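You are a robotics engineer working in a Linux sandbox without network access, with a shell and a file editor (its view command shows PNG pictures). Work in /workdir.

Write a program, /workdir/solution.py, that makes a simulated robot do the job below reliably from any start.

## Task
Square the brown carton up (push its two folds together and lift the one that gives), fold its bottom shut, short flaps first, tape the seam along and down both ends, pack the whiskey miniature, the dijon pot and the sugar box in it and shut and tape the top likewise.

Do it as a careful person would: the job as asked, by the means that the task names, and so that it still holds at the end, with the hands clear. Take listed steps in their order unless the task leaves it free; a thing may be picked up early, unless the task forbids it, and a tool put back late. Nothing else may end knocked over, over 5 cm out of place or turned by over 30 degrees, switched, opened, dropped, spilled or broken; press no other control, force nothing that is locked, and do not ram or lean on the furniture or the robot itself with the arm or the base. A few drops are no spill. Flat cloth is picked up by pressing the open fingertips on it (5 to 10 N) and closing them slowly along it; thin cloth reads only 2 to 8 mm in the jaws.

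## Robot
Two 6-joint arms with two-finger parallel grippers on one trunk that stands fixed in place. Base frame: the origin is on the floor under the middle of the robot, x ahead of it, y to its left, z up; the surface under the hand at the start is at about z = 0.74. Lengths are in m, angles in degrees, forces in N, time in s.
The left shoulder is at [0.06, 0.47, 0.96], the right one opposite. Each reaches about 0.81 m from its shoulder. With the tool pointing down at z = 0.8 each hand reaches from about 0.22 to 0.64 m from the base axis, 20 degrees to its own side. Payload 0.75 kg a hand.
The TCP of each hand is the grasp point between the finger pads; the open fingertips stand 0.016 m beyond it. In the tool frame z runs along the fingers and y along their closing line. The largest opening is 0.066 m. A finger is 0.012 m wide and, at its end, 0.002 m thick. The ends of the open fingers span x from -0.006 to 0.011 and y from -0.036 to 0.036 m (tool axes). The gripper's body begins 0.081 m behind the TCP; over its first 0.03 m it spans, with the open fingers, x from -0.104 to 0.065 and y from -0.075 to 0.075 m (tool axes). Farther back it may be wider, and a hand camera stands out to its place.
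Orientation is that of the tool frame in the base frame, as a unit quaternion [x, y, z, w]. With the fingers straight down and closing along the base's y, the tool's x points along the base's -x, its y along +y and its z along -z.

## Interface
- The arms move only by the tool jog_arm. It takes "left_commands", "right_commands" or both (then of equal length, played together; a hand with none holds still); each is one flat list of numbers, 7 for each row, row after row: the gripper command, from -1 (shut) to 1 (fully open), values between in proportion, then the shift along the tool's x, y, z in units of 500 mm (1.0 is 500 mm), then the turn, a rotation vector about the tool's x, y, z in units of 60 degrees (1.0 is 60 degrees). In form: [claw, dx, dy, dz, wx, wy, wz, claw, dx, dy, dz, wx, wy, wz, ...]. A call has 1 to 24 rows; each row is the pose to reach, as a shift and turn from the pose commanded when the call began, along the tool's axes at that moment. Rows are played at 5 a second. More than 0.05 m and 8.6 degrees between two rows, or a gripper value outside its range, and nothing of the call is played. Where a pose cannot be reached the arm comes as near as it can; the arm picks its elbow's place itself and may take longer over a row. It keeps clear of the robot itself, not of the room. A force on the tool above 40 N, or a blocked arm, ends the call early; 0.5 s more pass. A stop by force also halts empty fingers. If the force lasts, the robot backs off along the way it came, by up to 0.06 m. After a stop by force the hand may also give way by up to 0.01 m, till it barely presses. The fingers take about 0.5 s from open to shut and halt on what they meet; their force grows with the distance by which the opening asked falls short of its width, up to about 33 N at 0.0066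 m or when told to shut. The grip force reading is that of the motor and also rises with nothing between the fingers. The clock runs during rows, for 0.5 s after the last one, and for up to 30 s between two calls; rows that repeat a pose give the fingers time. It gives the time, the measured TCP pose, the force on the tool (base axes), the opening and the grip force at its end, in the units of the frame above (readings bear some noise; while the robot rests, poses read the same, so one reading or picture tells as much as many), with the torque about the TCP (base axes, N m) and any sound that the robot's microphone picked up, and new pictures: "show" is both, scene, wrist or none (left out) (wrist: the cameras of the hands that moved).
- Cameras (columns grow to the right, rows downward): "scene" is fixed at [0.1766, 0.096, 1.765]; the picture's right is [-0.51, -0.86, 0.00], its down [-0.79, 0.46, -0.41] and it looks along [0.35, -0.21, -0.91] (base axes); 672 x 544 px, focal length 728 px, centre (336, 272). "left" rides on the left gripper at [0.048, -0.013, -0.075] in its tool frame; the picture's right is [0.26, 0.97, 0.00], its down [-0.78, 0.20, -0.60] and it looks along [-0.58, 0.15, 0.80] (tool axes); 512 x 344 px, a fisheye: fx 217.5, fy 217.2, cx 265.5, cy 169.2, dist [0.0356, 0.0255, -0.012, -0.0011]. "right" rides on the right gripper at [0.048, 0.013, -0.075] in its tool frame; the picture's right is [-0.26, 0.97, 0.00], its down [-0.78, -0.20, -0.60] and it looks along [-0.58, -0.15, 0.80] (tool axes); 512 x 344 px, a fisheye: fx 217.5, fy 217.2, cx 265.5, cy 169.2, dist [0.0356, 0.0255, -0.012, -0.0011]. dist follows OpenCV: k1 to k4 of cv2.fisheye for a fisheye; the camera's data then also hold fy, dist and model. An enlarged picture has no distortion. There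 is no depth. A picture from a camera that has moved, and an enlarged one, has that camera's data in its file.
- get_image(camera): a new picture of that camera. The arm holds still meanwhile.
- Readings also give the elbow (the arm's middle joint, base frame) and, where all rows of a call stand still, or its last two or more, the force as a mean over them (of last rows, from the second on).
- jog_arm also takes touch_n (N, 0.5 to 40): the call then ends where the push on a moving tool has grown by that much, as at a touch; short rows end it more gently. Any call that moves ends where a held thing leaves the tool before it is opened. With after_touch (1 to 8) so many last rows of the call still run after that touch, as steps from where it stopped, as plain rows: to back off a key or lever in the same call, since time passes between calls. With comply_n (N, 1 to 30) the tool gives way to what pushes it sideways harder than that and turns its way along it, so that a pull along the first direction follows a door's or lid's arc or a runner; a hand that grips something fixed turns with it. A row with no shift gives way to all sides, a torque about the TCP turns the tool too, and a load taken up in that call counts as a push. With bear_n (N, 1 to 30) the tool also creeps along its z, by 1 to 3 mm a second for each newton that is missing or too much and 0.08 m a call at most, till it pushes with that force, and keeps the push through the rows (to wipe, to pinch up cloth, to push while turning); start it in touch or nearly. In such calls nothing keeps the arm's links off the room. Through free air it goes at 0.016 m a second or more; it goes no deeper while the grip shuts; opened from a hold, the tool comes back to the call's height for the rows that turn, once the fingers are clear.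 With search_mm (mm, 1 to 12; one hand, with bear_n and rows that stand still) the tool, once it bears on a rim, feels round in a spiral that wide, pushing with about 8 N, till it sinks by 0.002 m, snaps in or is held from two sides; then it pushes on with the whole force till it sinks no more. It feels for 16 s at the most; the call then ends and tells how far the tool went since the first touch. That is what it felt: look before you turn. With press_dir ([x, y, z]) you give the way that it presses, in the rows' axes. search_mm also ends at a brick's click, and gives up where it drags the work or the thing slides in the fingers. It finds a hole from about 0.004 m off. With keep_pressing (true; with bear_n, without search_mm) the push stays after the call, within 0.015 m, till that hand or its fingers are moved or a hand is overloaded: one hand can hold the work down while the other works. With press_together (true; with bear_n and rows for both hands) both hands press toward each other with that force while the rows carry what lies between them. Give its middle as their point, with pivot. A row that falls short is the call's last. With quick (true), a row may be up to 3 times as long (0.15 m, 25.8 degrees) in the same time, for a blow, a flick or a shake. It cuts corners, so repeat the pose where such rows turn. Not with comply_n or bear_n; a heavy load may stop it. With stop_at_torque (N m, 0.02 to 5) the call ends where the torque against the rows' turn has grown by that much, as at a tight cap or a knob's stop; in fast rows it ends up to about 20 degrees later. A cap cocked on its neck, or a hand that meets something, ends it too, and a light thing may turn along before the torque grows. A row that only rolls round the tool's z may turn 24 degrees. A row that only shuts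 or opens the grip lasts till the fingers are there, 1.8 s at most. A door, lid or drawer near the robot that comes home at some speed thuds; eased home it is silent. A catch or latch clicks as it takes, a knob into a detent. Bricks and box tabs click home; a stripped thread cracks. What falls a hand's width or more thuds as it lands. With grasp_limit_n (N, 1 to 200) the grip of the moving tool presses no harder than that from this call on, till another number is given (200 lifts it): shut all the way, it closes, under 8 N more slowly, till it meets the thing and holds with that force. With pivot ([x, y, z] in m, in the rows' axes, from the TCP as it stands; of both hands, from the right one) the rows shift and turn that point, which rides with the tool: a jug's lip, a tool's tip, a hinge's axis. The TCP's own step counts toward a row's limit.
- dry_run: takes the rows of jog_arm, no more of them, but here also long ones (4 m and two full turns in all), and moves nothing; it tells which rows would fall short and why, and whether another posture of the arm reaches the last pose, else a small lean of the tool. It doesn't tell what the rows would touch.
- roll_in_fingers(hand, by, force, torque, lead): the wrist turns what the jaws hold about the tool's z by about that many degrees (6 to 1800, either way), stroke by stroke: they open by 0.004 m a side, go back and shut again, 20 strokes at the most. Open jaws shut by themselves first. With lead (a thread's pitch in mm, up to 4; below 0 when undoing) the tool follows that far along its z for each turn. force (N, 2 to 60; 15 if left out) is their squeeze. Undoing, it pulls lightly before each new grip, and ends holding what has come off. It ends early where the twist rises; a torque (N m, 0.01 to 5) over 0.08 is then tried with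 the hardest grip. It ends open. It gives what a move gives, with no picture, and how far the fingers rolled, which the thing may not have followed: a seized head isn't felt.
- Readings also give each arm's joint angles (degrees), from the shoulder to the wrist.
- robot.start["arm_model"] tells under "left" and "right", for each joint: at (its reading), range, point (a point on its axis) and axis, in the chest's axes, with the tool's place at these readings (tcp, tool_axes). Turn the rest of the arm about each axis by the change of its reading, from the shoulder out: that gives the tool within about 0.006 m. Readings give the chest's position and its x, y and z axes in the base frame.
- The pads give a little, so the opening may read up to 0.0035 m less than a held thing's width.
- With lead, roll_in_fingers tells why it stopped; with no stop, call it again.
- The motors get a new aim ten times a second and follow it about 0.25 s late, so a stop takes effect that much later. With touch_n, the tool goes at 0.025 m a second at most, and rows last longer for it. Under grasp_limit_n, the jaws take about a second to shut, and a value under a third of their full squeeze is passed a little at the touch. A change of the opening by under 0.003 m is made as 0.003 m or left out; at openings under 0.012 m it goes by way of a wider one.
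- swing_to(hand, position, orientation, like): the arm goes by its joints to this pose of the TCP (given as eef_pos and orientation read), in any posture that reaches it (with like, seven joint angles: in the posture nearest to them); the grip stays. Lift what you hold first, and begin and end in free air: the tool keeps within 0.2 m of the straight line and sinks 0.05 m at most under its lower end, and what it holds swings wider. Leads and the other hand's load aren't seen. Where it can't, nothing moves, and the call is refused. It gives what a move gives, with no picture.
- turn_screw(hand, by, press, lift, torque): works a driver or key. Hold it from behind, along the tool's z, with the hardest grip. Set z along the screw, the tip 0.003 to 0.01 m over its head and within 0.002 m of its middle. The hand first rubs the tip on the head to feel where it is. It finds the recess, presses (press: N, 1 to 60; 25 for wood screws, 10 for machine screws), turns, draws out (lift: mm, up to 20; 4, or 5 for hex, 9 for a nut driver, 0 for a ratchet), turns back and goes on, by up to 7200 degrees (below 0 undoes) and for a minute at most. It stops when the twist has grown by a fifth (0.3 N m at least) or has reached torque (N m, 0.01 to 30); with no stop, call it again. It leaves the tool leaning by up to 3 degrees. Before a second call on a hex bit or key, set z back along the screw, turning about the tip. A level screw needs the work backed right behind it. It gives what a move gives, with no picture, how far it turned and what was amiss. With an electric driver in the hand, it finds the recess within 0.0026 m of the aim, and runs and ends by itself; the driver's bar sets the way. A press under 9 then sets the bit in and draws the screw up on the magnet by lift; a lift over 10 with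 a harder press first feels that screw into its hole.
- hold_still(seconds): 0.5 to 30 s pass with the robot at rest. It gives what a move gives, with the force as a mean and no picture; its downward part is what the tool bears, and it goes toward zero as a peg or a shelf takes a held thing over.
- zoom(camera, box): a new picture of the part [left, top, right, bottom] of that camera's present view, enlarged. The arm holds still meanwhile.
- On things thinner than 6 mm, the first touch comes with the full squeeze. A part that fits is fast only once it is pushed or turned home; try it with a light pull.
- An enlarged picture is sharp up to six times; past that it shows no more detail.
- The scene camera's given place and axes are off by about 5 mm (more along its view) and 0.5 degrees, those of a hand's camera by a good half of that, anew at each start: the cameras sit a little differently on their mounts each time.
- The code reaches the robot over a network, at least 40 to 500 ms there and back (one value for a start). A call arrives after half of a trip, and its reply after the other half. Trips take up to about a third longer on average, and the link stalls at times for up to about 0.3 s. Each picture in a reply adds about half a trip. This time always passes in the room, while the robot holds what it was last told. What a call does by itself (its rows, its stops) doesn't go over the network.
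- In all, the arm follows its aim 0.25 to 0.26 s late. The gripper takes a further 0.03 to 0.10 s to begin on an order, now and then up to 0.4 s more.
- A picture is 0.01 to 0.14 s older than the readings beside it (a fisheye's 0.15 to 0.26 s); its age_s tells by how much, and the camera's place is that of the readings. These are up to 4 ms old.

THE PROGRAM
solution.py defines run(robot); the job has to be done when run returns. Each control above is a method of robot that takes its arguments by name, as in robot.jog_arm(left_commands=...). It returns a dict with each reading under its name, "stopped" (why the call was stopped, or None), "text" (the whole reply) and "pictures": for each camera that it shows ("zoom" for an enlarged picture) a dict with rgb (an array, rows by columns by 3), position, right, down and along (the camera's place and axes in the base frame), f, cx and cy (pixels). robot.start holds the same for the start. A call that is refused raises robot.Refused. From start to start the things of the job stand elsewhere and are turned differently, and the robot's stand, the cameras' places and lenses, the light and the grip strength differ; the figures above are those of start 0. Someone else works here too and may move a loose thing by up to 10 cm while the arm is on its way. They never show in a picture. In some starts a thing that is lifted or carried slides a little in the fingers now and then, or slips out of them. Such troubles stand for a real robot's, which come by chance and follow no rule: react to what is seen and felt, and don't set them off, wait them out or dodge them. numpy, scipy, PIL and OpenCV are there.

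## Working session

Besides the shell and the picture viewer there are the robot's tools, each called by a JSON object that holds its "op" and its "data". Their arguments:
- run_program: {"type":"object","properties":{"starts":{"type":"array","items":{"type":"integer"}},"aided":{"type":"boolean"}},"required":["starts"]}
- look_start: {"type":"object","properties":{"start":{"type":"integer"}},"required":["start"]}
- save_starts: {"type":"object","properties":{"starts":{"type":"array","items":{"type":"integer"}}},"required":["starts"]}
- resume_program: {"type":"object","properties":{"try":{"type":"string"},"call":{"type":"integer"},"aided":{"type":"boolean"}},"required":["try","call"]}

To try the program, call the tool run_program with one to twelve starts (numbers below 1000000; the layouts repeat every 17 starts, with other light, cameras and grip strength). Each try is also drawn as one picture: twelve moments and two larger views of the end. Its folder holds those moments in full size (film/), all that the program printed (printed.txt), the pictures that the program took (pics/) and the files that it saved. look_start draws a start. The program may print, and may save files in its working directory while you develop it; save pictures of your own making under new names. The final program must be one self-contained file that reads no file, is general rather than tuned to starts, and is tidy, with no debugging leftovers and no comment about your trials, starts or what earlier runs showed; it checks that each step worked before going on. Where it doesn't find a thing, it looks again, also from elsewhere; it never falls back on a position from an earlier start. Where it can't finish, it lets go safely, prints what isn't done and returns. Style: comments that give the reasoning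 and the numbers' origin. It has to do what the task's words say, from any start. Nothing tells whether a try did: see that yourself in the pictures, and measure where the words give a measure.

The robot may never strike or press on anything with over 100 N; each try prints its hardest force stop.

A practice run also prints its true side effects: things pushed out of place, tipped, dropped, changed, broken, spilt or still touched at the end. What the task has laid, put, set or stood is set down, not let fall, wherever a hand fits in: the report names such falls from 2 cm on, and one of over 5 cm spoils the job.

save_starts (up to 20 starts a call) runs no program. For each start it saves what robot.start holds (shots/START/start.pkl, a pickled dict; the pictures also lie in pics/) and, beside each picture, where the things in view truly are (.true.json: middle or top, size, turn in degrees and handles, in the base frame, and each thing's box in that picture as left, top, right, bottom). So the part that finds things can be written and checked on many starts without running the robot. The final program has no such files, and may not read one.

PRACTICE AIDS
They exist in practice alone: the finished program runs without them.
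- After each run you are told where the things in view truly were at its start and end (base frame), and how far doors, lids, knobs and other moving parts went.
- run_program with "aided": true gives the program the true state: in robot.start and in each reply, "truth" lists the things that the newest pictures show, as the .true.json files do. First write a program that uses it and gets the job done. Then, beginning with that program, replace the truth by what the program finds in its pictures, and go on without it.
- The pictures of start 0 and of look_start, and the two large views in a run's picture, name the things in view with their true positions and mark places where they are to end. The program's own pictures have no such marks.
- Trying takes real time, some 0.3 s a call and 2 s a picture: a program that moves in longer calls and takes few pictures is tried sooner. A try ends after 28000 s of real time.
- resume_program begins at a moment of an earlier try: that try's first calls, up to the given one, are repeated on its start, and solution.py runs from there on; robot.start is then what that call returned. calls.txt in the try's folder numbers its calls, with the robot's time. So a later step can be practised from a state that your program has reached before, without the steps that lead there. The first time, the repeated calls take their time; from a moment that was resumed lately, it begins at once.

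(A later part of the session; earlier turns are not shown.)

View /workdir/v/m0.png

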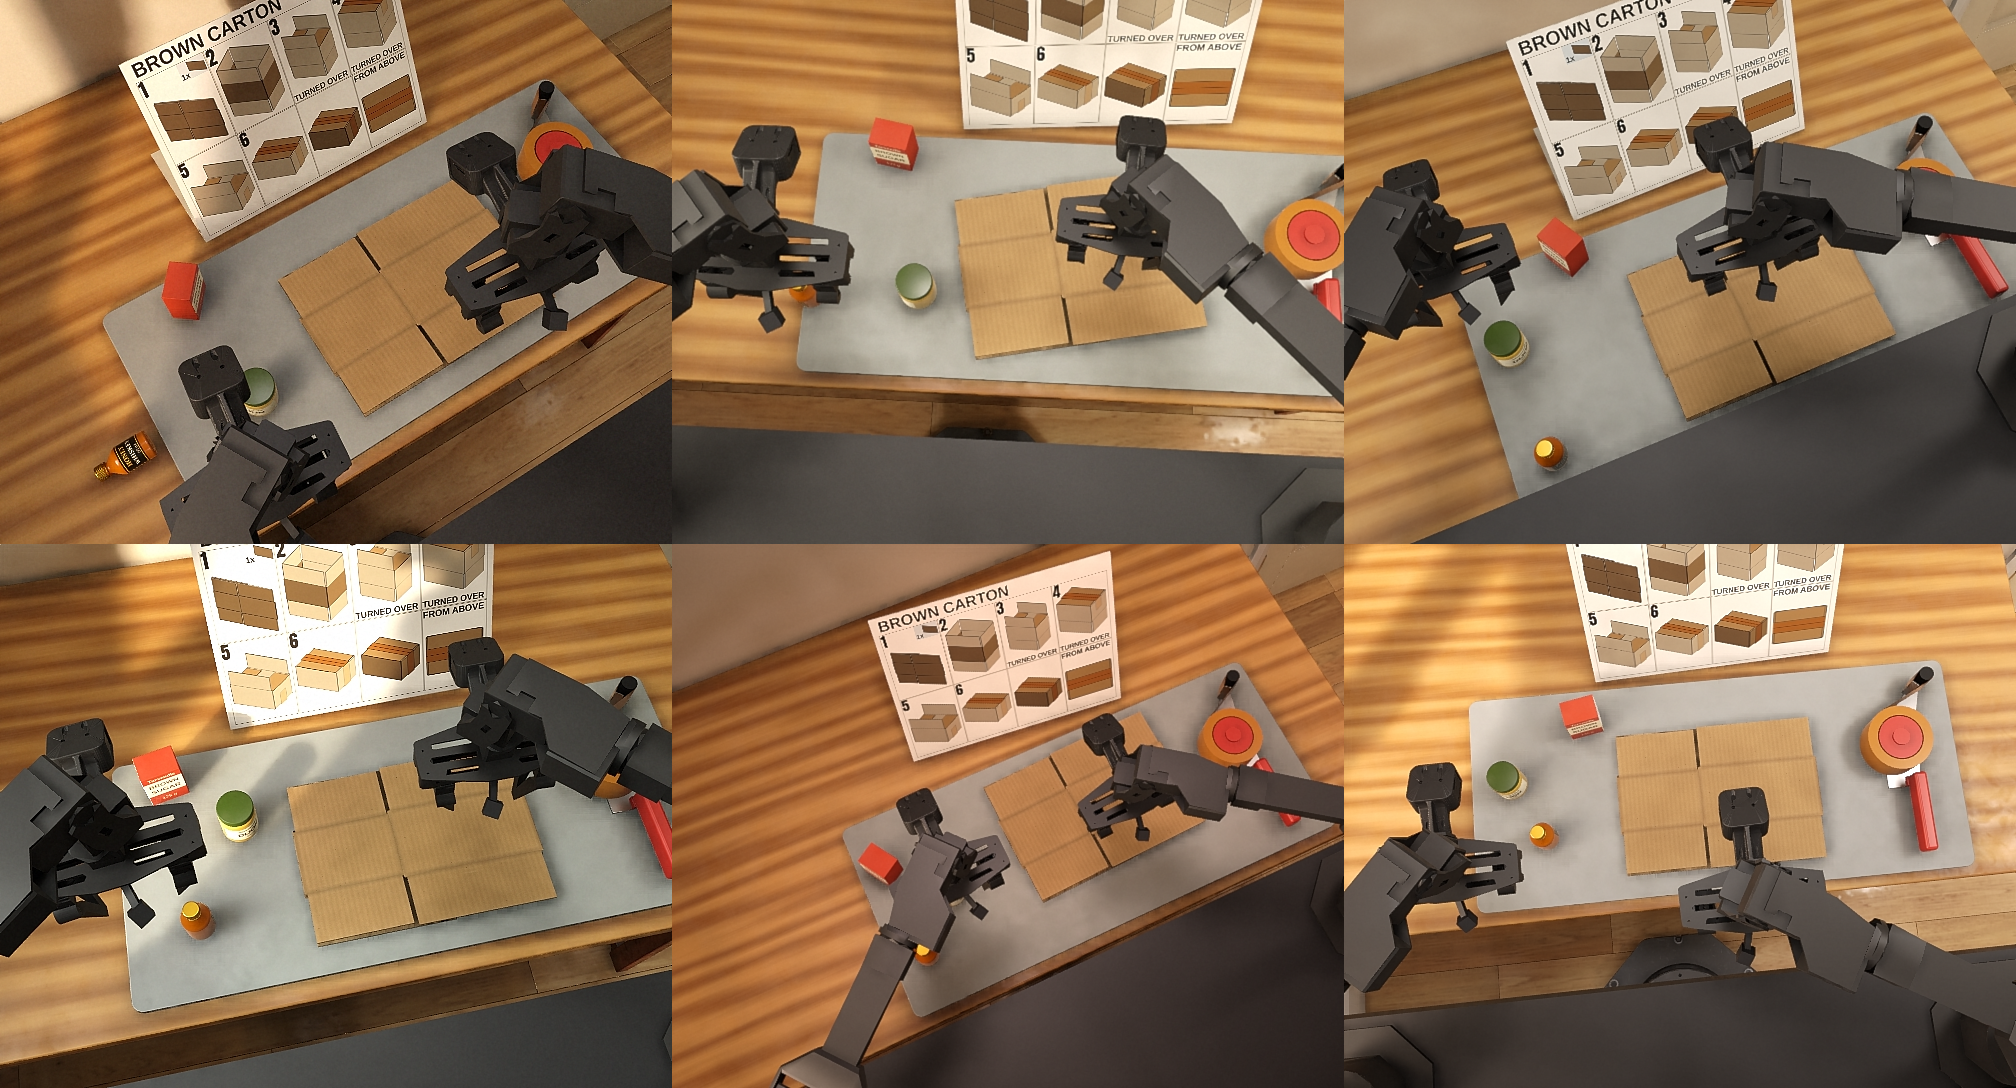

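View /workdir/v/m6.png

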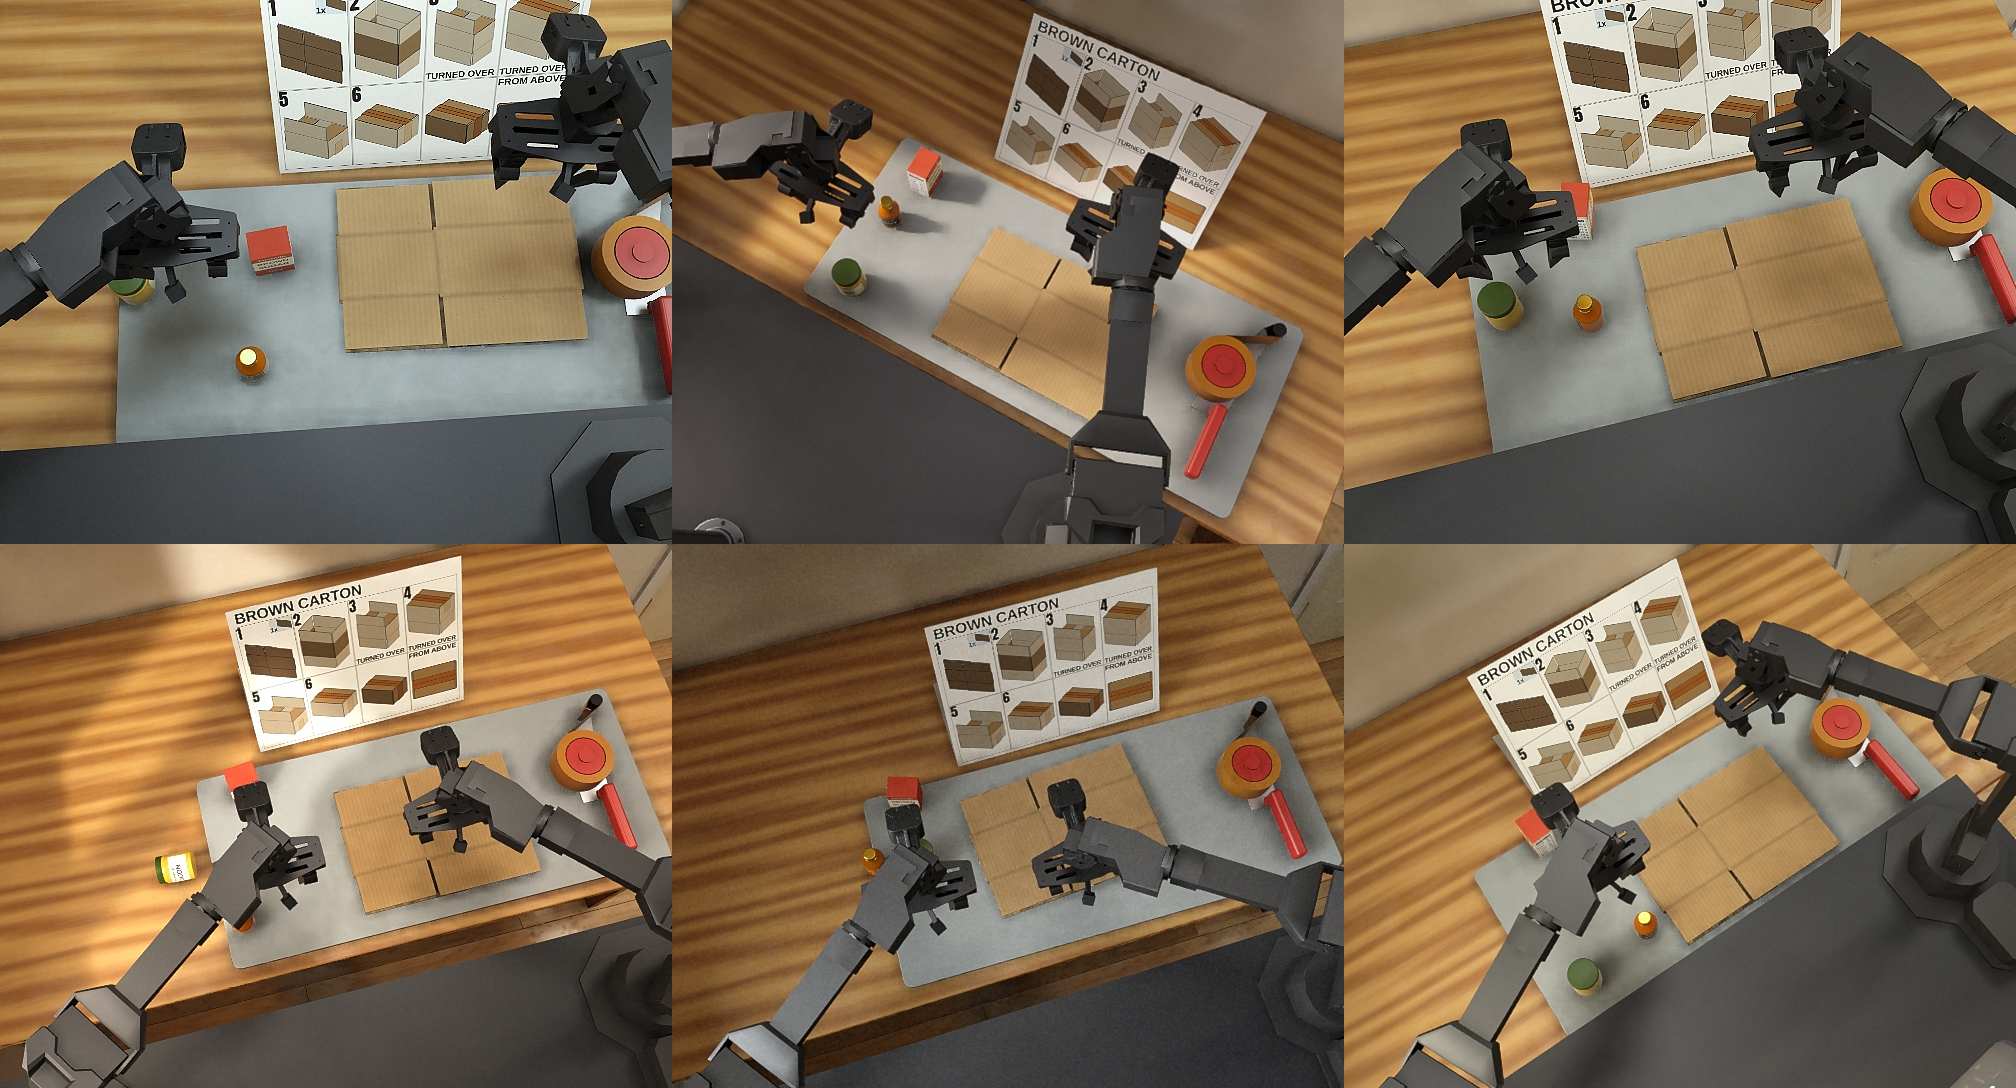

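View /workdir/v/m12.png

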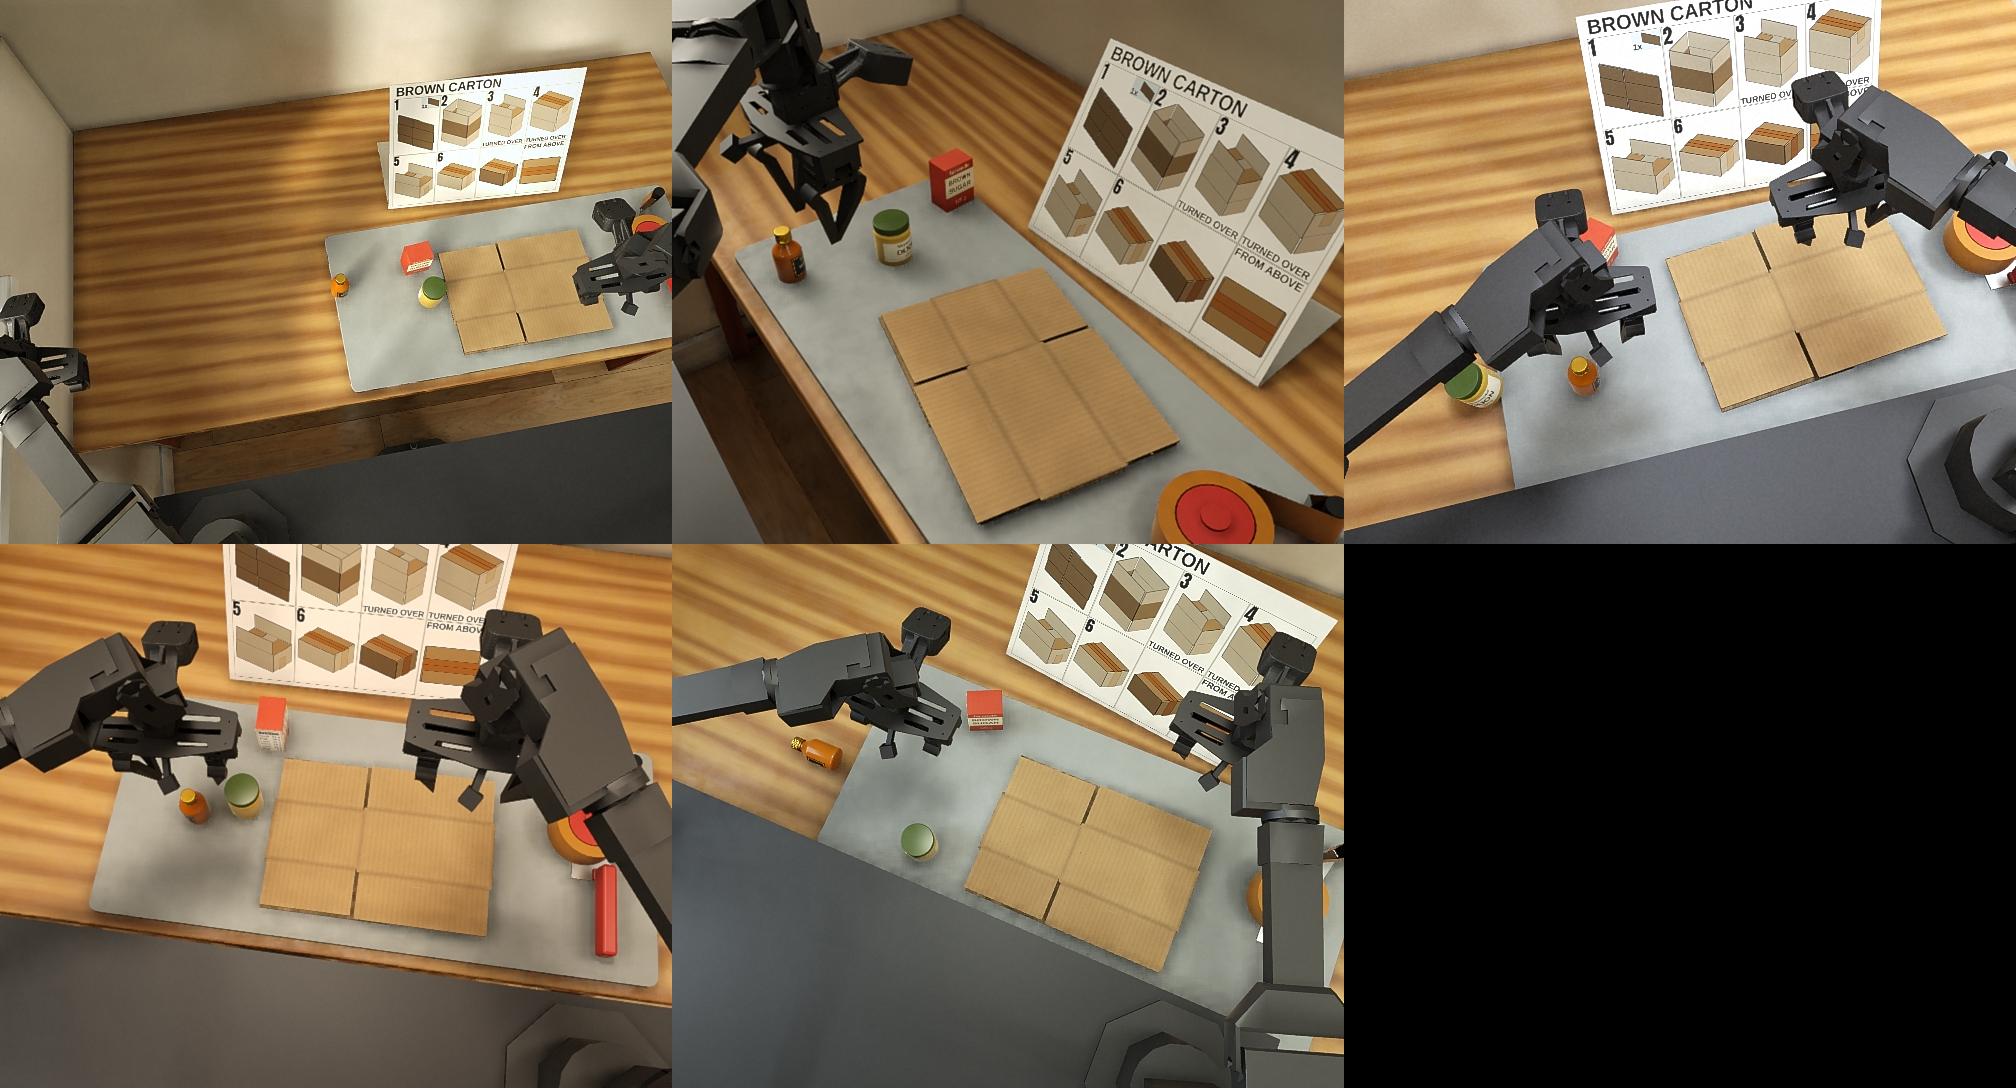

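```bash
cd /workdir; python3 -c "
import json,glob,pickle
for s in range(17):
    T={}
    for c in ['scene','left','right']:
        for t in json.load(open(f'shots/{s}/pics/000_{c}.true.json'))['things']:
            T[t['name']]=t
    d=pickle.load(open(f'shots/{s}/start.pkl','rb'))
    print('==',s, 'L',d['left_eef_pos'],'R',d['right_eef_pos'],'chest',d['chest position'], d['chest axes'][0], 'sh', d['arm_model']['left']['point'][1], d['arm_model']['right']['point'][1],'cam',d['pictures']['scene']['position'],d['pictures']['scene']['f'])
    for n,t in T.items():
        if 'flap' in n or 'wall' in n or 'inside' in n: continue
        print('   ',n,{k:v for k,v in t.items() if k not in('name','box')})
"
```

```text
== 0 L [0.2705, 0.1043, 1.0653] R [0.3088, -0.1739, 1.1172] chest [0.0, 0.0002, 0.96] [1.0, 0.0004, 0.0] sh [0.06, 0.47, 0.0] [0.06, -0.47, 0.0] cam [0.1766 0.096  1.765 ] 727.9
    brown carton {'centre': [0.475, -0.152, 0.754], 'size': [0.2, 0.101, 0.004], 'yaw': -89.0, 'tilt': 0, 'foot_top_z': [0.752, 0.755]}
    whiskey miniature {'centre': [0.468, 0.252, 0.759], 'size': [0.04, 0.04, 0.08], 'yaw': 3.0, 'tilt': 91, 'foot_top_z': [0.736, 0.783]}
    dijon pot {'centre': [0.45, 0.055, 0.785], 'size': [0.052, 0.052, 0.066], 'yaw': -140.0, 'tilt': 0, 'foot_top_z': [0.752, 0.818]}
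    sugar box {'centre': [0.632, 0.076, 0.791], 'size': [0.056, 0.04, 0.078], 'yaw': 144.0, 'tilt': 0, 'foot_top_z': [0.752, 0.83]}
    grey packing board {'centre': [0.502, -0.222, 0.746], 'size': [0.84, 0.37, 0.012], 'yaw': -89.0, 'tilt': 0, 'foot_top_z': [0.74, 0.752]}
== 1 L [0.3118, 0.1673, 1.0842] R [0.3848, -0.1641, 0.9871] chest [0.0001, 0.0002, 0.9599] [1.0, 0.0, 0.0] sh [0.06, 0.47, 0.0] [0.06, -0.47, 0.0] cam [ 0.1517 -0.0478  1.7778] 717.2
    whiskey miniature {'centre': [0.373, 0.244, 0.792], 'size': [0.04, 0.04, 0.08], 'yaw': -170.0, 'tilt': 0, 'foot_top_z': [0.752, 0.832]}
    dijon pot {'centre': [0.385, 0.088, 0.785], 'size': [0.052, 0.052, 0.066], 'yaw': -176.0, 'tilt': 0, 'foot_top_z': [0.752, 0.818]}
    sugar box {'centre': [0.597, 0.137, 0.791], 'size': [0.056, 0.04, 0.078], 'yaw': -101.0, 'tilt': 0, 'foot_top_z': [0.752, 0.83]}
    grey packing board {'centre': [0.447, -0.165, 0.746], 'size': [0.84, 0.37, 0.012], 'yaw': -90.0, 'tilt': 0, 'foot_top_z': [0.74, 0.752]}
    red tape gun {'centre': [0.446, -0.48, 0.781], 'size': [0.307, 0.125, 0.058], 'yaw': 0.0, 'tilt': 0, 'foot_top_z': [0.752, 0.81], 'handles': [[0.352, -0.497, 0.781]]}
    carton leaflet {'centre': [0.762, -0.163, 0.873], 'size': [0.42, 0.193, 0.265], 'yaw': -86.0, 'tilt': 0, 'foot_top_z': [0.74, 1.005]}
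== 2 L [0.3654, 0.2035, 1.0266] R [0.2748, -0.0918, 1.0695] chest [0.0, 0.0, 0.96] [1.0, 0.0, 0.0] sh [0.06, 0.47, 0.0] [0.06, -0.47, 0.0] cam [0.0415 0.0884 1.7513] 699.9
    brown carton {'centre': [0.321, -0.087, 0.754], 'size': [0.2, 0.101, 0.004], 'yaw': -90.0, 'tilt': 0, 'foot_top_z': [0.752, 0.755]}
    whiskey miniature {'centre': [0.225, 0.2, 0.792], 'size': [0.04, 0.04, 0.08], 'yaw': -15.0, 'tilt': 0, 'foot_top_z': [0.752, 0.832]}
    dijon pot {'centre': [0.394, 0.209, 0.785], 'size': [0.052, 0.052, 0.066], 'yaw': -51.0, 'tilt': 0, 'foot_top_z': [0.752, 0.818]}
    sugar box {'centre': [0.505, 0.086, 0.791], 'size': [0.056, 0.04, 0.078], 'yaw': -151.0, 'tilt': 0, 'foot_top_z': [0.752, 0.83]}
    grey packing board {'centre': [0.347, -0.157, 0.746], 'size': [0.84, 0.37, 0.012], 'yaw': -90.0, 'tilt': 0, 'foot_top_z': [0.74, 0.752]}
== 3 L [0.3146, 0.1635, 1.0765] R [0.3705, -0.1939, 1.017] chest [0.0, 0.0, 0.9599] [1.0, 0.0, 0.0] sh [0.06, 0.47, 0.0] [0.06, -0.47, 0.0] cam [0.0789 0.0208 1.703 ] 715.1
    brown carton {'centre': [0.431, -0.094, 0.754], 'size': [0.2, 0.101, 0.004], 'yaw': -90.0, 'tilt': 0, 'foot_top_z': [0.752, 0.755]}
    whiskey miniature {'centre': [0.369, 0.152, 0.792], 'size': [0.04, 0.04, 0.08], 'yaw': 74.0, 'tilt': 0, 'foot_top_z': [0.752, 0.832]}
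    dijon pot {'centre': [0.506, 0.079, 0.785], 'size': [0.052, 0.052, 0.066], 'yaw': -57.0, 'tilt': 0, 'foot_top_z': [0.752, 0.818]}
    sugar box {'centre': [0.588, 0.176, 0.791], 'size': [0.056, 0.04, 0.078], 'yaw': -79.0, 'tilt': 0, 'foot_top_z': [0.752, 0.83]}
    grey packing board {'centre': [0.456, -0.164, 0.746], 'size': [0.84, 0.37, 0.012], 'yaw': -90.0, 'tilt': 0, 'foot_top_z': [0.74, 0.752]}
    red tape gun {'centre': [0.456, -0.479, 0.781], 'size': [0.307, 0.125, 0.058], 'yaw': 0.0, 'tilt': 0, 'foot_top_z': [0.752, 0.81], 'handles': [[0.362, -0.497, 0.781]]}
    carton leaflet {'centre': [0.772, -0.138, 0.873], 'size': [0.42, 0.193, 0.265], 'yaw': -89.0, 'tilt': 0, 'foot_top_z': [0.74, 1.005]}
== 4 L [0.3178, 0.1573, 1.0706] R [0.3352, -0.1137, 1.0211] chest [0.0001, 0.0002, 0.9599] [1.0, 0.0004, 0.0] sh [0.06, 0.47, 0.0] [0.06, -0.47, 0.0] cam [0.1017 0.1749 2.0722] 747.3
    whiskey miniature {'centre': [0.306, 0.244, 0.792], 'size': [0.04, 0.04, 0.08], 'yaw': 132.0, 'tilt': 0, 'foot_top_z': [0.752, 0.832]}
    dijon pot {'centre': [0.391, 0.164, 0.785], 'size': [0.052, 0.052, 0.066], 'yaw': -27.0, 'tilt': 0, 'foot_top_z': [0.752, 0.818]}
    sugar box {'centre': [0.478, 0.257, 0.791], 'size': [0.056, 0.04, 0.078], 'yaw': -148.0, 'tilt': 0, 'foot_top_z': [0.752, 0.83]}
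    grey packing board {'centre': [0.397, -0.115, 0.746], 'size': [0.84, 0.37, 0.012], 'yaw': -90.0, 'tilt': 0, 'foot_top_z': [0.74, 0.752]}
    red tape gun {'centre': [0.396, -0.43, 0.781], 'size': [0.307, 0.125, 0.058], 'yaw': 0.0, 'tilt': 0, 'foot_top_z': [0.752, 0.81], 'handles': [[0.302, -0.447, 0.781]]}
    carton leaflet {'centre': [0.726, -0.091, 0.873], 'size': [0.42, 0.193, 0.265], 'yaw': -96.0, 'tilt': 0, 'foot_top_z': [0.74, 1.005]}
== 5 L [0.3473, 0.2334, 1.0379] R [0.2776, -0.083, 1.0558] chest [-0.0, -0.0, 0.96] [1.0, 0.0, 0.0] sh [0.06, 0.47, 0.0] [0.06, -0.47, 0.0] cam [ 0.2818 -0.0059  1.7841] 610.6
    brown carton {'centre': [0.472, -0.029, 0.754], 'size': [0.2, 0.101, 0.004], 'yaw': -90.0, 'tilt': 0, 'foot_top_z': [0.752, 0.755]}
    whiskey miniature {'centre': [0.428, 0.197, 0.792], 'size': [0.04, 0.04, 0.08], 'yaw': 85.0, 'tilt': 0, 'foot_top_z': [0.752, 0.832]}
    dijon pot {'centre': [0.527, 0.25, 0.785], 'size': [0.052, 0.052, 0.066], 'yaw': -83.0, 'tilt': 0, 'foot_top_z': [0.752, 0.818]}
    sugar box {'centre': [0.621, 0.118, 0.791], 'size': [0.056, 0.04, 0.078], 'yaw': 100.0, 'tilt': 0, 'foot_top_z': [0.752, 0.83]}
    grey packing board {'centre': [0.497, -0.1, 0.746], 'size': [0.84, 0.37, 0.012], 'yaw': -90.0, 'tilt': 0, 'foot_top_z': [0.74, 0.752]}
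== 6 L [0.3511, 0.0439, 0.9858] R [0.405, -0.3406, 1.0508] chest [0.0, -0.0, 0.96] [1.0, 0.0, 0.0] sh [0.06, 0.47, 0.0] [0.06, -0.47, 0.0] cam [ 0.1103 -0.1108  1.7801] 747.3
    brown carton {'centre': [0.403, -0.232, 0.754], 'size': [0.2, 0.101, 0.004], 'yaw': -91.0, 'tilt': 0, 'foot_top_z': [0.752, 0.755]}
    whiskey miniature {'centre': [0.273, -0.007, 0.792], 'size': [0.04, 0.04, 0.08], 'yaw': -127.0, 'tilt': 0, 'foot_top_z': [0.752, 0.832]}
    dijon pot {'centre': [0.397, 0.154, 0.785], 'size': [0.052, 0.052, 0.066], 'yaw': 68.0, 'tilt': 0, 'foot_top_z': [0.752, 0.818]}
    sugar box {'centre': [0.425, -0.04, 0.791], 'size': [0.056, 0.04, 0.078], 'yaw': 97.0, 'tilt': 0, 'foot_top_z': [0.752, 0.83]}
    grey packing board {'centre': [0.352, -0.238, 0.746], 'size': [0.84, 0.37, 0.012], 'yaw': -91.0, 'tilt': 0, 'foot_top_z': [0.74, 0.752]}
    carton leaflet {'centre': [0.657, -0.265, 0.873], 'size': [0.42, 0.193, 0.265], 'yaw': -90.0, 'tilt': 0, 'foot_top_z': [0.74, 1.005]}
    red tape gun {'centre': [0.346, -0.553, 0.781], 'size': [0.307, 0.125, 0.058], 'yaw': -1.0, 'tilt': 0, 'foot_top_z': [0.752, 0.81], 'handles': [[0.252, -0.568, 0.781]]}
== 7 L [0.2844, 0.0564, 1.0613] R [0.3951, -0.3414, 1.0819] chest [-0.0, -0.0001, 0.96] [1.0, 0.0, 0.0] sh [0.06, 0.47, 0.0] [0.06, -0.47, 0.0] cam [-1.0000e-03 -3.8350e-01  2.0482e+00] 747.3
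    brown carton {'centre': [0.372, -0.195, 0.754], 'size': [0.2, 0.101, 0.004], 'yaw': -90.0, 'tilt': 0, 'foot_top_z': [0.752, 0.755]}
    whiskey miniature {'centre': [0.413, 0.083, 0.792], 'size': [0.04, 0.04, 0.08], 'yaw': -80.0, 'tilt': 0, 'foot_top_z': [0.752, 0.832]}
    dijon pot {'centre': [0.268, 0.078, 0.785], 'size': [0.052, 0.052, 0.066], 'yaw': -80.0, 'tilt': 0, 'foot_top_z': [0.752, 0.818]}
    sugar box {'centre': [0.512, 0.064, 0.791], 'size': [0.056, 0.04, 0.078], 'yaw': 2.0, 'tilt': 0, 'foot_top_z': [0.752, 0.83]}
    grey packing board {'centre': [0.397, -0.265, 0.746], 'size': [0.84, 0.37, 0.012], 'yaw': -90.0, 'tilt': 0, 'foot_top_z': [0.74, 0.752]}
    red tape gun {'centre': [0.396, -0.58, 0.781], 'size': [0.307, 0.125, 0.058], 'yaw': 0.0, 'tilt': 0, 'foot_top_z': [0.752, 0.81], 'handles': [[0.302, -0.597, 0.781]]}
    carton leaflet {'centre': [0.724, -0.23, 0.873], 'size': [0.42, 0.193, 0.265], 'yaw': -89.0, 'tilt': 0, 'foot_top_z': [0.74, 1.005]}
== 8 L [0.3513, 0.0449, 0.9838] R [0.3608, -0.2985, 1.0249] chest [0.0001, -0.0, 0.96] [1.0, 0.0, 0.0] sh [0.06, 0.47, 0.0] [0.06, -0.47, 0.0] cam [ 0.006  -0.0601  1.7328] 708.1
    brown carton {'centre': [0.322, -0.195, 0.754], 'size': [0.2, 0.101, 0.004], 'yaw': -90.0, 'tilt': 0, 'foot_top_z': [0.752, 0.755]}
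    whiskey miniature {'centre': [0.347, -0.01, 0.792], 'size': [0.04, 0.04, 0.08], 'yaw': 143.0, 'tilt': 0, 'foot_top_z': [0.752, 0.832]}
    dijon pot {'centre': [0.386, 0.108, 0.785], 'size': [0.052, 0.052, 0.066], 'yaw': 104.0, 'tilt': 0, 'foot_top_z': [0.752, 0.818]}
    sugar box {'centre': [0.504, -0.025, 0.791], 'size': [0.056, 0.04, 0.078], 'yaw': -15.0, 'tilt': 0, 'foot_top_z': [0.752, 0.83]}
    grey packing board {'centre': [0.347, -0.265, 0.746], 'size': [0.84, 0.37, 0.012], 'yaw': -90.0, 'tilt': 0, 'foot_top_z': [0.74, 0.752]}
    carton leaflet {'centre': [0.66, -0.251, 0.873], 'size': [0.42, 0.193, 0.265], 'yaw': -90.0, 'tilt': 0, 'foot_top_z': [0.74, 1.005]}
    red tape gun {'centre': [0.346, -0.58, 0.781], 'size': [0.307, 0.125, 0.058], 'yaw': 0.0, 'tilt': 0, 'foot_top_z': [0.752, 0.81], 'handles': [[0.252, -0.597, 0.781]]}
== 9 L [0.3446, 0.0828, 1.0235] R [0.3682, -0.1984, 1.0113] chest [0.0001, 0.0, 0.9601] [1.0, 0.0, 0.0] sh [0.06, 0.47, 0.0] [0.06, -0.47, 0.0] cam [0.092  0.065  2.1029] 747.3
    brown carton {'centre': [0.428, -0.157, 0.754], 'size': [0.2, 0.101, 0.004], 'yaw': -90.0, 'tilt': 0, 'foot_top_z': [0.752, 0.755]}
    whiskey miniature {'centre': [0.345, 0.157, 0.792], 'size': [0.04, 0.04, 0.08], 'yaw': 141.0, 'tilt': 0, 'foot_top_z': [0.752, 0.832]}
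    dijon pot {'centre': [0.476, 0.256, 0.766], 'size': [0.052, 0.052, 0.066], 'yaw': -2.0, 'tilt': 91, 'foot_top_z': [0.729, 0.803]}
    sugar box {'centre': [0.598, 0.102, 0.791], 'size': [0.056, 0.04, 0.078], 'yaw': 97.0, 'tilt': 0, 'foot_top_z': [0.752, 0.83]}
    grey packing board {'centre': [0.453, -0.227, 0.746], 'size': [0.84, 0.37, 0.012], 'yaw': -90.0, 'tilt': 0, 'foot_top_z': [0.74, 0.752]}
    red tape gun {'centre': [0.451, -0.542, 0.781], 'size': [0.307, 0.125, 0.058], 'yaw': 0.0, 'tilt': 0, 'foot_top_z': [0.752, 0.81], 'handles': [[0.357, -0.559, 0.781]]}
    carton leaflet {'centre': [0.772, -0.151, 0.873], 'size': [0.42, 0.193, 0.265], 'yaw': -88.0, 'tilt': 0, 'foot_top_z': [0.74, 1.005]}
== 10 L [0.3371, 0.1089, 1.0347] R [0.3304, -0.1273, 0.9872] chest [-0.0001, 0.0001, 0.9598] [1.0, 0.0, 0.0] sh [0.06, 0.47, 0.0] [0.06, -0.47, 0.0] cam [0.0877 0.0634 2.096 ] 747.3
    whiskey miniature {'centre': [0.51, 0.194, 0.792], 'size': [0.04, 0.04, 0.08], 'yaw': 76.0, 'tilt': 0, 'foot_top_z': [0.752, 0.832]}
    dijon pot {'centre': [0.492, 0.11, 0.785], 'size': [0.052, 0.052, 0.066], 'yaw': -112.0, 'tilt': 0, 'foot_top_z': [0.752, 0.818]}
    sugar box {'centre': [0.616, 0.108, 0.791], 'size': [0.056, 0.04, 0.078], 'yaw': -108.0, 'tilt': 0, 'foot_top_z': [0.752, 0.83]}
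    grey packing board {'centre': [0.452, -0.224, 0.746], 'size': [0.84, 0.37, 0.012], 'yaw': -91.0, 'tilt': 0, 'foot_top_z': [0.74, 0.752]}
== 11 L [0.283, 0.0626, 1.066] R [0.3914, -0.3005, 1.0224] chest [0.0001, 0.0, 0.9599] [1.0, 0.0, 0.0] sh [0.06, 0.47, 0.0] [0.06, -0.47, 0.0] cam [-0.0395  0.1354  2.0454] 747.3
    brown carton {'centre': [0.326, -0.14, 0.754], 'size': [0.2, 0.101, 0.004], 'yaw': -90.0, 'tilt': 0, 'foot_top_z': [0.752, 0.755]}
    whiskey miniature {'centre': [0.27, 0.003, 0.792], 'size': [0.04, 0.04, 0.08], 'yaw': -73.0, 'tilt': 0, 'foot_top_z': [0.752, 0.832]}
    dijon pot {'centre': [0.251, 0.136, 0.785], 'size': [0.052, 0.052, 0.066], 'yaw': 12.0, 'tilt': 0, 'foot_top_z': [0.752, 0.818]}
    sugar box {'centre': [0.518, 0.074, 0.791], 'size': [0.056, 0.04, 0.078], 'yaw': 6.0, 'tilt': 0, 'foot_top_z': [0.752, 0.83]}
    grey packing board {'centre': [0.35, -0.21, 0.746], 'size': [0.84, 0.37, 0.012], 'yaw': -90.0, 'tilt': 0, 'foot_top_z': [0.74, 0.752]}
    red tape gun {'centre': [0.348, -0.524, 0.781], 'size': [0.307, 0.125, 0.058], 'yaw': 0.0, 'tilt': 0, 'foot_top_z': [0.752, 0.81], 'handles': [[0.255, -0.541, 0.781]]}
    carton leaflet {'centre': [0.677, -0.17, 0.873], 'size': [0.42, 0.193, 0.265], 'yaw': -88.0, 'tilt': 0, 'foot_top_z': [0.74, 1.005]}
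== 12 L [0.3576, 0.6792, 1.0349] R [0.3576, -0.217, 1.0545] chest [-0.0001, 0.0001, 0.9599] [1.0, 0.0, 0.0] sh [0.06, 0.47, 0.0] [0.06, -0.47, 0.0] cam [0.1487 0.276  1.9084] 543.0
    whiskey miniature {'centre': [0.542, 0.191, 0.792], 'size': [0.04, 0.04, 0.08], 'yaw': -36.0, 'tilt': 0, 'foot_top_z': [0.752, 0.832]}
    dijon pot {'centre': [0.492, -0.005, 0.785], 'size': [0.052, 0.052, 0.066], 'yaw': 104.0, 'tilt': 0, 'foot_top_z': [0.752, 0.818]}
    sugar box {'centre': [0.574, 0.012, 0.791], 'size': [0.056, 0.04, 0.078], 'yaw': 95.0, 'tilt': 0, 'foot_top_z': [0.752, 0.83]}
    grey packing board {'centre': [0.497, -0.215, 0.746], 'size': [0.84, 0.37, 0.012], 'yaw': -90.0, 'tilt': 0, 'foot_top_z': [0.74, 0.752]}
    red tape gun {'centre': [0.496, -0.53, 0.781], 'size': [0.307, 0.125, 0.058], 'yaw': 0.0, 'tilt': 0, 'foot_top_z': [0.752, 0.81], 'handles': [[0.402, -0.547, 0.781]]}
== 13 L [0.3362, 0.7074, 1.0665] R [0.3324, -0.122, 1.0358] chest [-0.0001, -0.0001, 0.96] [1.0, 0.0004, 0.0] sh [0.06, 0.47, 0.0] [0.06, -0.47, 0.0] cam [ 0.1509 -0.6786  1.4419] 747.3
    brown carton {'centre': [0.526, -0.12, 0.754], 'size': [0.2, 0.101, 0.004], 'yaw': -101.0, 'tilt': 0, 'foot_top_z': [0.752, 0.755]}
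    whiskey miniature {'centre': [0.367, 0.146, 0.792], 'size': [0.04, 0.04, 0.08], 'yaw': 76.0, 'tilt': 0, 'foot_top_z': [0.752, 0.832]}
    dijon pot {'centre': [0.506, 0.102, 0.785], 'size': [0.052, 0.052, 0.066], 'yaw': 24.0, 'tilt': 0, 'foot_top_z': [0.752, 0.818]}
    sugar box {'centre': [0.648, 0.17, 0.791], 'size': [0.056, 0.04, 0.078], 'yaw': -173.0, 'tilt': 0, 'foot_top_z': [0.752, 0.83]}
    grey packing board {'centre': [0.5, -0.172, 0.746], 'size': [0.84, 0.37, 0.012], 'yaw': -90.0, 'tilt': 0, 'foot_top_z': [0.74, 0.752]}
== 14 L [0.2882, -0.0284, 0.9852] R [0.3267, -0.3184, 1.0332] chest [0.0002, -0.0002, 0.96] [1.0, 0.0, 0.0] sh [0.06, 0.47, 0.0] [0.06, -0.47, 0.0] cam [-0.0115 -0.0681  1.7373] 747.3
    brown carton {'centre': [0.36, -0.263, 0.754], 'size': [0.2, 0.101, 0.004], 'yaw': -85.0, 'tilt': 0, 'foot_top_z': [0.752, 0.755]}
    whiskey miniature {'centre': [0.314, -0.007, 0.792], 'size': [0.04, 0.04, 0.08], 'yaw': 22.0, 'tilt': 0, 'foot_top_z': [0.752, 0.832]}
    dijon pot {'centre': [0.338, 0.137, 0.778], 'size': [0.052, 0.052, 0.066], 'yaw': -74.0, 'tilt': 17, 'foot_top_z': [0.737, 0.819]}
    sugar box {'centre': [0.49, -0.057, 0.791], 'size': [0.056, 0.04, 0.078], 'yaw': -41.0, 'tilt': 0, 'foot_top_z': [0.752, 0.83]}
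    grey packing board {'centre': [0.349, -0.31, 0.746], 'size': [0.84, 0.37, 0.012], 'yaw': -89.0, 'tilt': 0, 'foot_top_z': [0.74, 0.752]}
    carton leaflet {'centre': [0.661, -0.306, 0.873], 'size': [0.42, 0.193, 0.265], 'yaw': -92.0, 'tilt': 0, 'foot_top_z': [0.74, 1.005]}
    red tape gun {'centre': [0.352, -0.625, 0.781], 'size': [0.307, 0.125, 0.058], 'yaw': 1.0, 'tilt': 0, 'foot_top_z': [0.752, 0.81], 'handles': [[0.258, -0.643, 0.781]]}
== 15 L [0.3495, 0.0579, 1.0225] R [0.3367, -0.2488, 1.1101] chest [-0.0001, 0.0, 0.96] [1.0, 0.0004, 0.0] sh [0.06, 0.47, 0.0] [0.06, -0.47, 0.0] cam [ 0.0867 -0.1488  1.6945] 634.5
    brown carton {'centre': [0.37, -0.114, 0.754], 'size': [0.2, 0.101, 0.004], 'yaw': -90.0, 'tilt': 0, 'foot_top_z': [0.752, 0.755]}
    whiskey miniature {'centre': [0.381, 0.102, 0.792], 'size': [0.04, 0.04, 0.08], 'yaw': -163.0, 'tilt': 0, 'foot_top_z': [0.752, 0.832]}
    dijon pot {'centre': [0.406, 0.03, 0.785], 'size': [0.052, 0.052, 0.066], 'yaw': 80.0, 'tilt': 0, 'foot_top_z': [0.752, 0.818]}
    sugar box {'centre': [0.528, 0.006, 0.791], 'size': [0.056, 0.04, 0.078], 'yaw': 3.0, 'tilt': 0, 'foot_top_z': [0.752, 0.83]}
    grey packing board {'centre': [0.395, -0.184, 0.746], 'size': [0.84, 0.37, 0.012], 'yaw': -90.0, 'tilt': 0, 'foot_top_z': [0.74, 0.752]}
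    red tape gun {'centre': [0.394, -0.499, 0.781], 'size': [0.307, 0.125, 0.058], 'yaw': 0.0, 'tilt': 0, 'foot_top_z': [0.752, 0.81], 'handles': [[0.3, -0.516, 0.781]]}
== 16 L [0.3528, 0.03, 0.9836] R [0.4387, -0.3462, 1.0516] chest [0.0, 0.0001, 0.9599] [1.0, 0.0, 0.0] sh [0.06, 0.47, 0.0] [0.06, -0.47, 0.0] cam [ 0.1412 -0.1975  1.7742] 637.7
    brown carton {'centre': [0.322, -0.195, 0.754], 'size': [0.2, 0.101, 0.004], 'yaw': -90.0, 'tilt': 0, 'foot_top_z': [0.752, 0.755]}
    whiskey miniature {'centre': [0.315, 0.219, 0.759], 'size': [0.04, 0.04, 0.08], 'yaw': 180.0, 'tilt': 91, 'foot_top_z': [0.731, 0.788]}
    dijon pot {'centre': [0.239, -0.009, 0.785], 'size': [0.052, 0.052, 0.066], 'yaw': 82.0, 'tilt': 0, 'foot_top_z': [0.752, 0.818]}
    sugar box {'centre': [0.479, -0.018, 0.791], 'size': [0.056, 0.04, 0.078], 'yaw': -65.0, 'tilt': 0, 'foot_top_z': [0.752, 0.83]}
    grey packing board {'centre': [0.347, -0.265, 0.746], 'size': [0.84, 0.37, 0.012], 'yaw': -90.0, 'tilt': 0, 'foot_top_z': [0.74, 0.752]}
    carton leaflet {'centre': [0.675, -0.221, 0.873], 'size': [0.42, 0.193, 0.265], 'yaw': -97.0, 'tilt': 0, 'foot_top_z': [0.74, 1.005]}
    red tape gun {'centre': [0.346, -0.58, 0.781], 'size': [0.307, 0.125, 0.058], 'yaw': 0.0, 'tilt': 0, 'foot_top_z': [0.752, 0.81], 'handles': [[0.252, -0.597, 0.781]]}
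```

{"op": "look_start", "data": {"start": 5}}

```text
time_s: 0.0
left_eef_pos: [0.3473, 0.2334, 1.0379]
left_orientation: [0.0, 1.0, 0.004, -0.004]
left_force: [0.2, 0.5, -0.4]
left_torque: [-0.01, 0.0, 0.05]
left_opening: 0.066
left_gripper_force: 0.0
left_joint angles: [39.5, 2.9, 0.0, 90.6, 0.0, 87.0, 39.4]
left_elbow: [0.118, 0.422, 1.2569]
right_eef_pos: [0.2776, -0.083, 1.0558]
right_orientation: [0.0, 1.0, -0.005, -0.003]
right_force: [-0.2, 0.2, 0.9]
right_torque: [0.03, -0.02, 0.01]
right_opening: 0.066
right_gripper_force: 0.0
right_joint angles: [60.7, 17.7, 0.0, 67.0, 0.0, 96.0, 60.6]
right_elbow: [0.132, -0.3412, 1.228]
chest position: [-0.0, -0.0, 0.96]
chest axes: [[1.0, 0.0, 0.0], [0.0, 1.0, 0.0], [0.0, 0.0, 1.0]]
pictures: runs/002_start5/pics/000_scene.png, runs/002_start5/pics/000_right.png, runs/002_start5/pics/000_left.png
```

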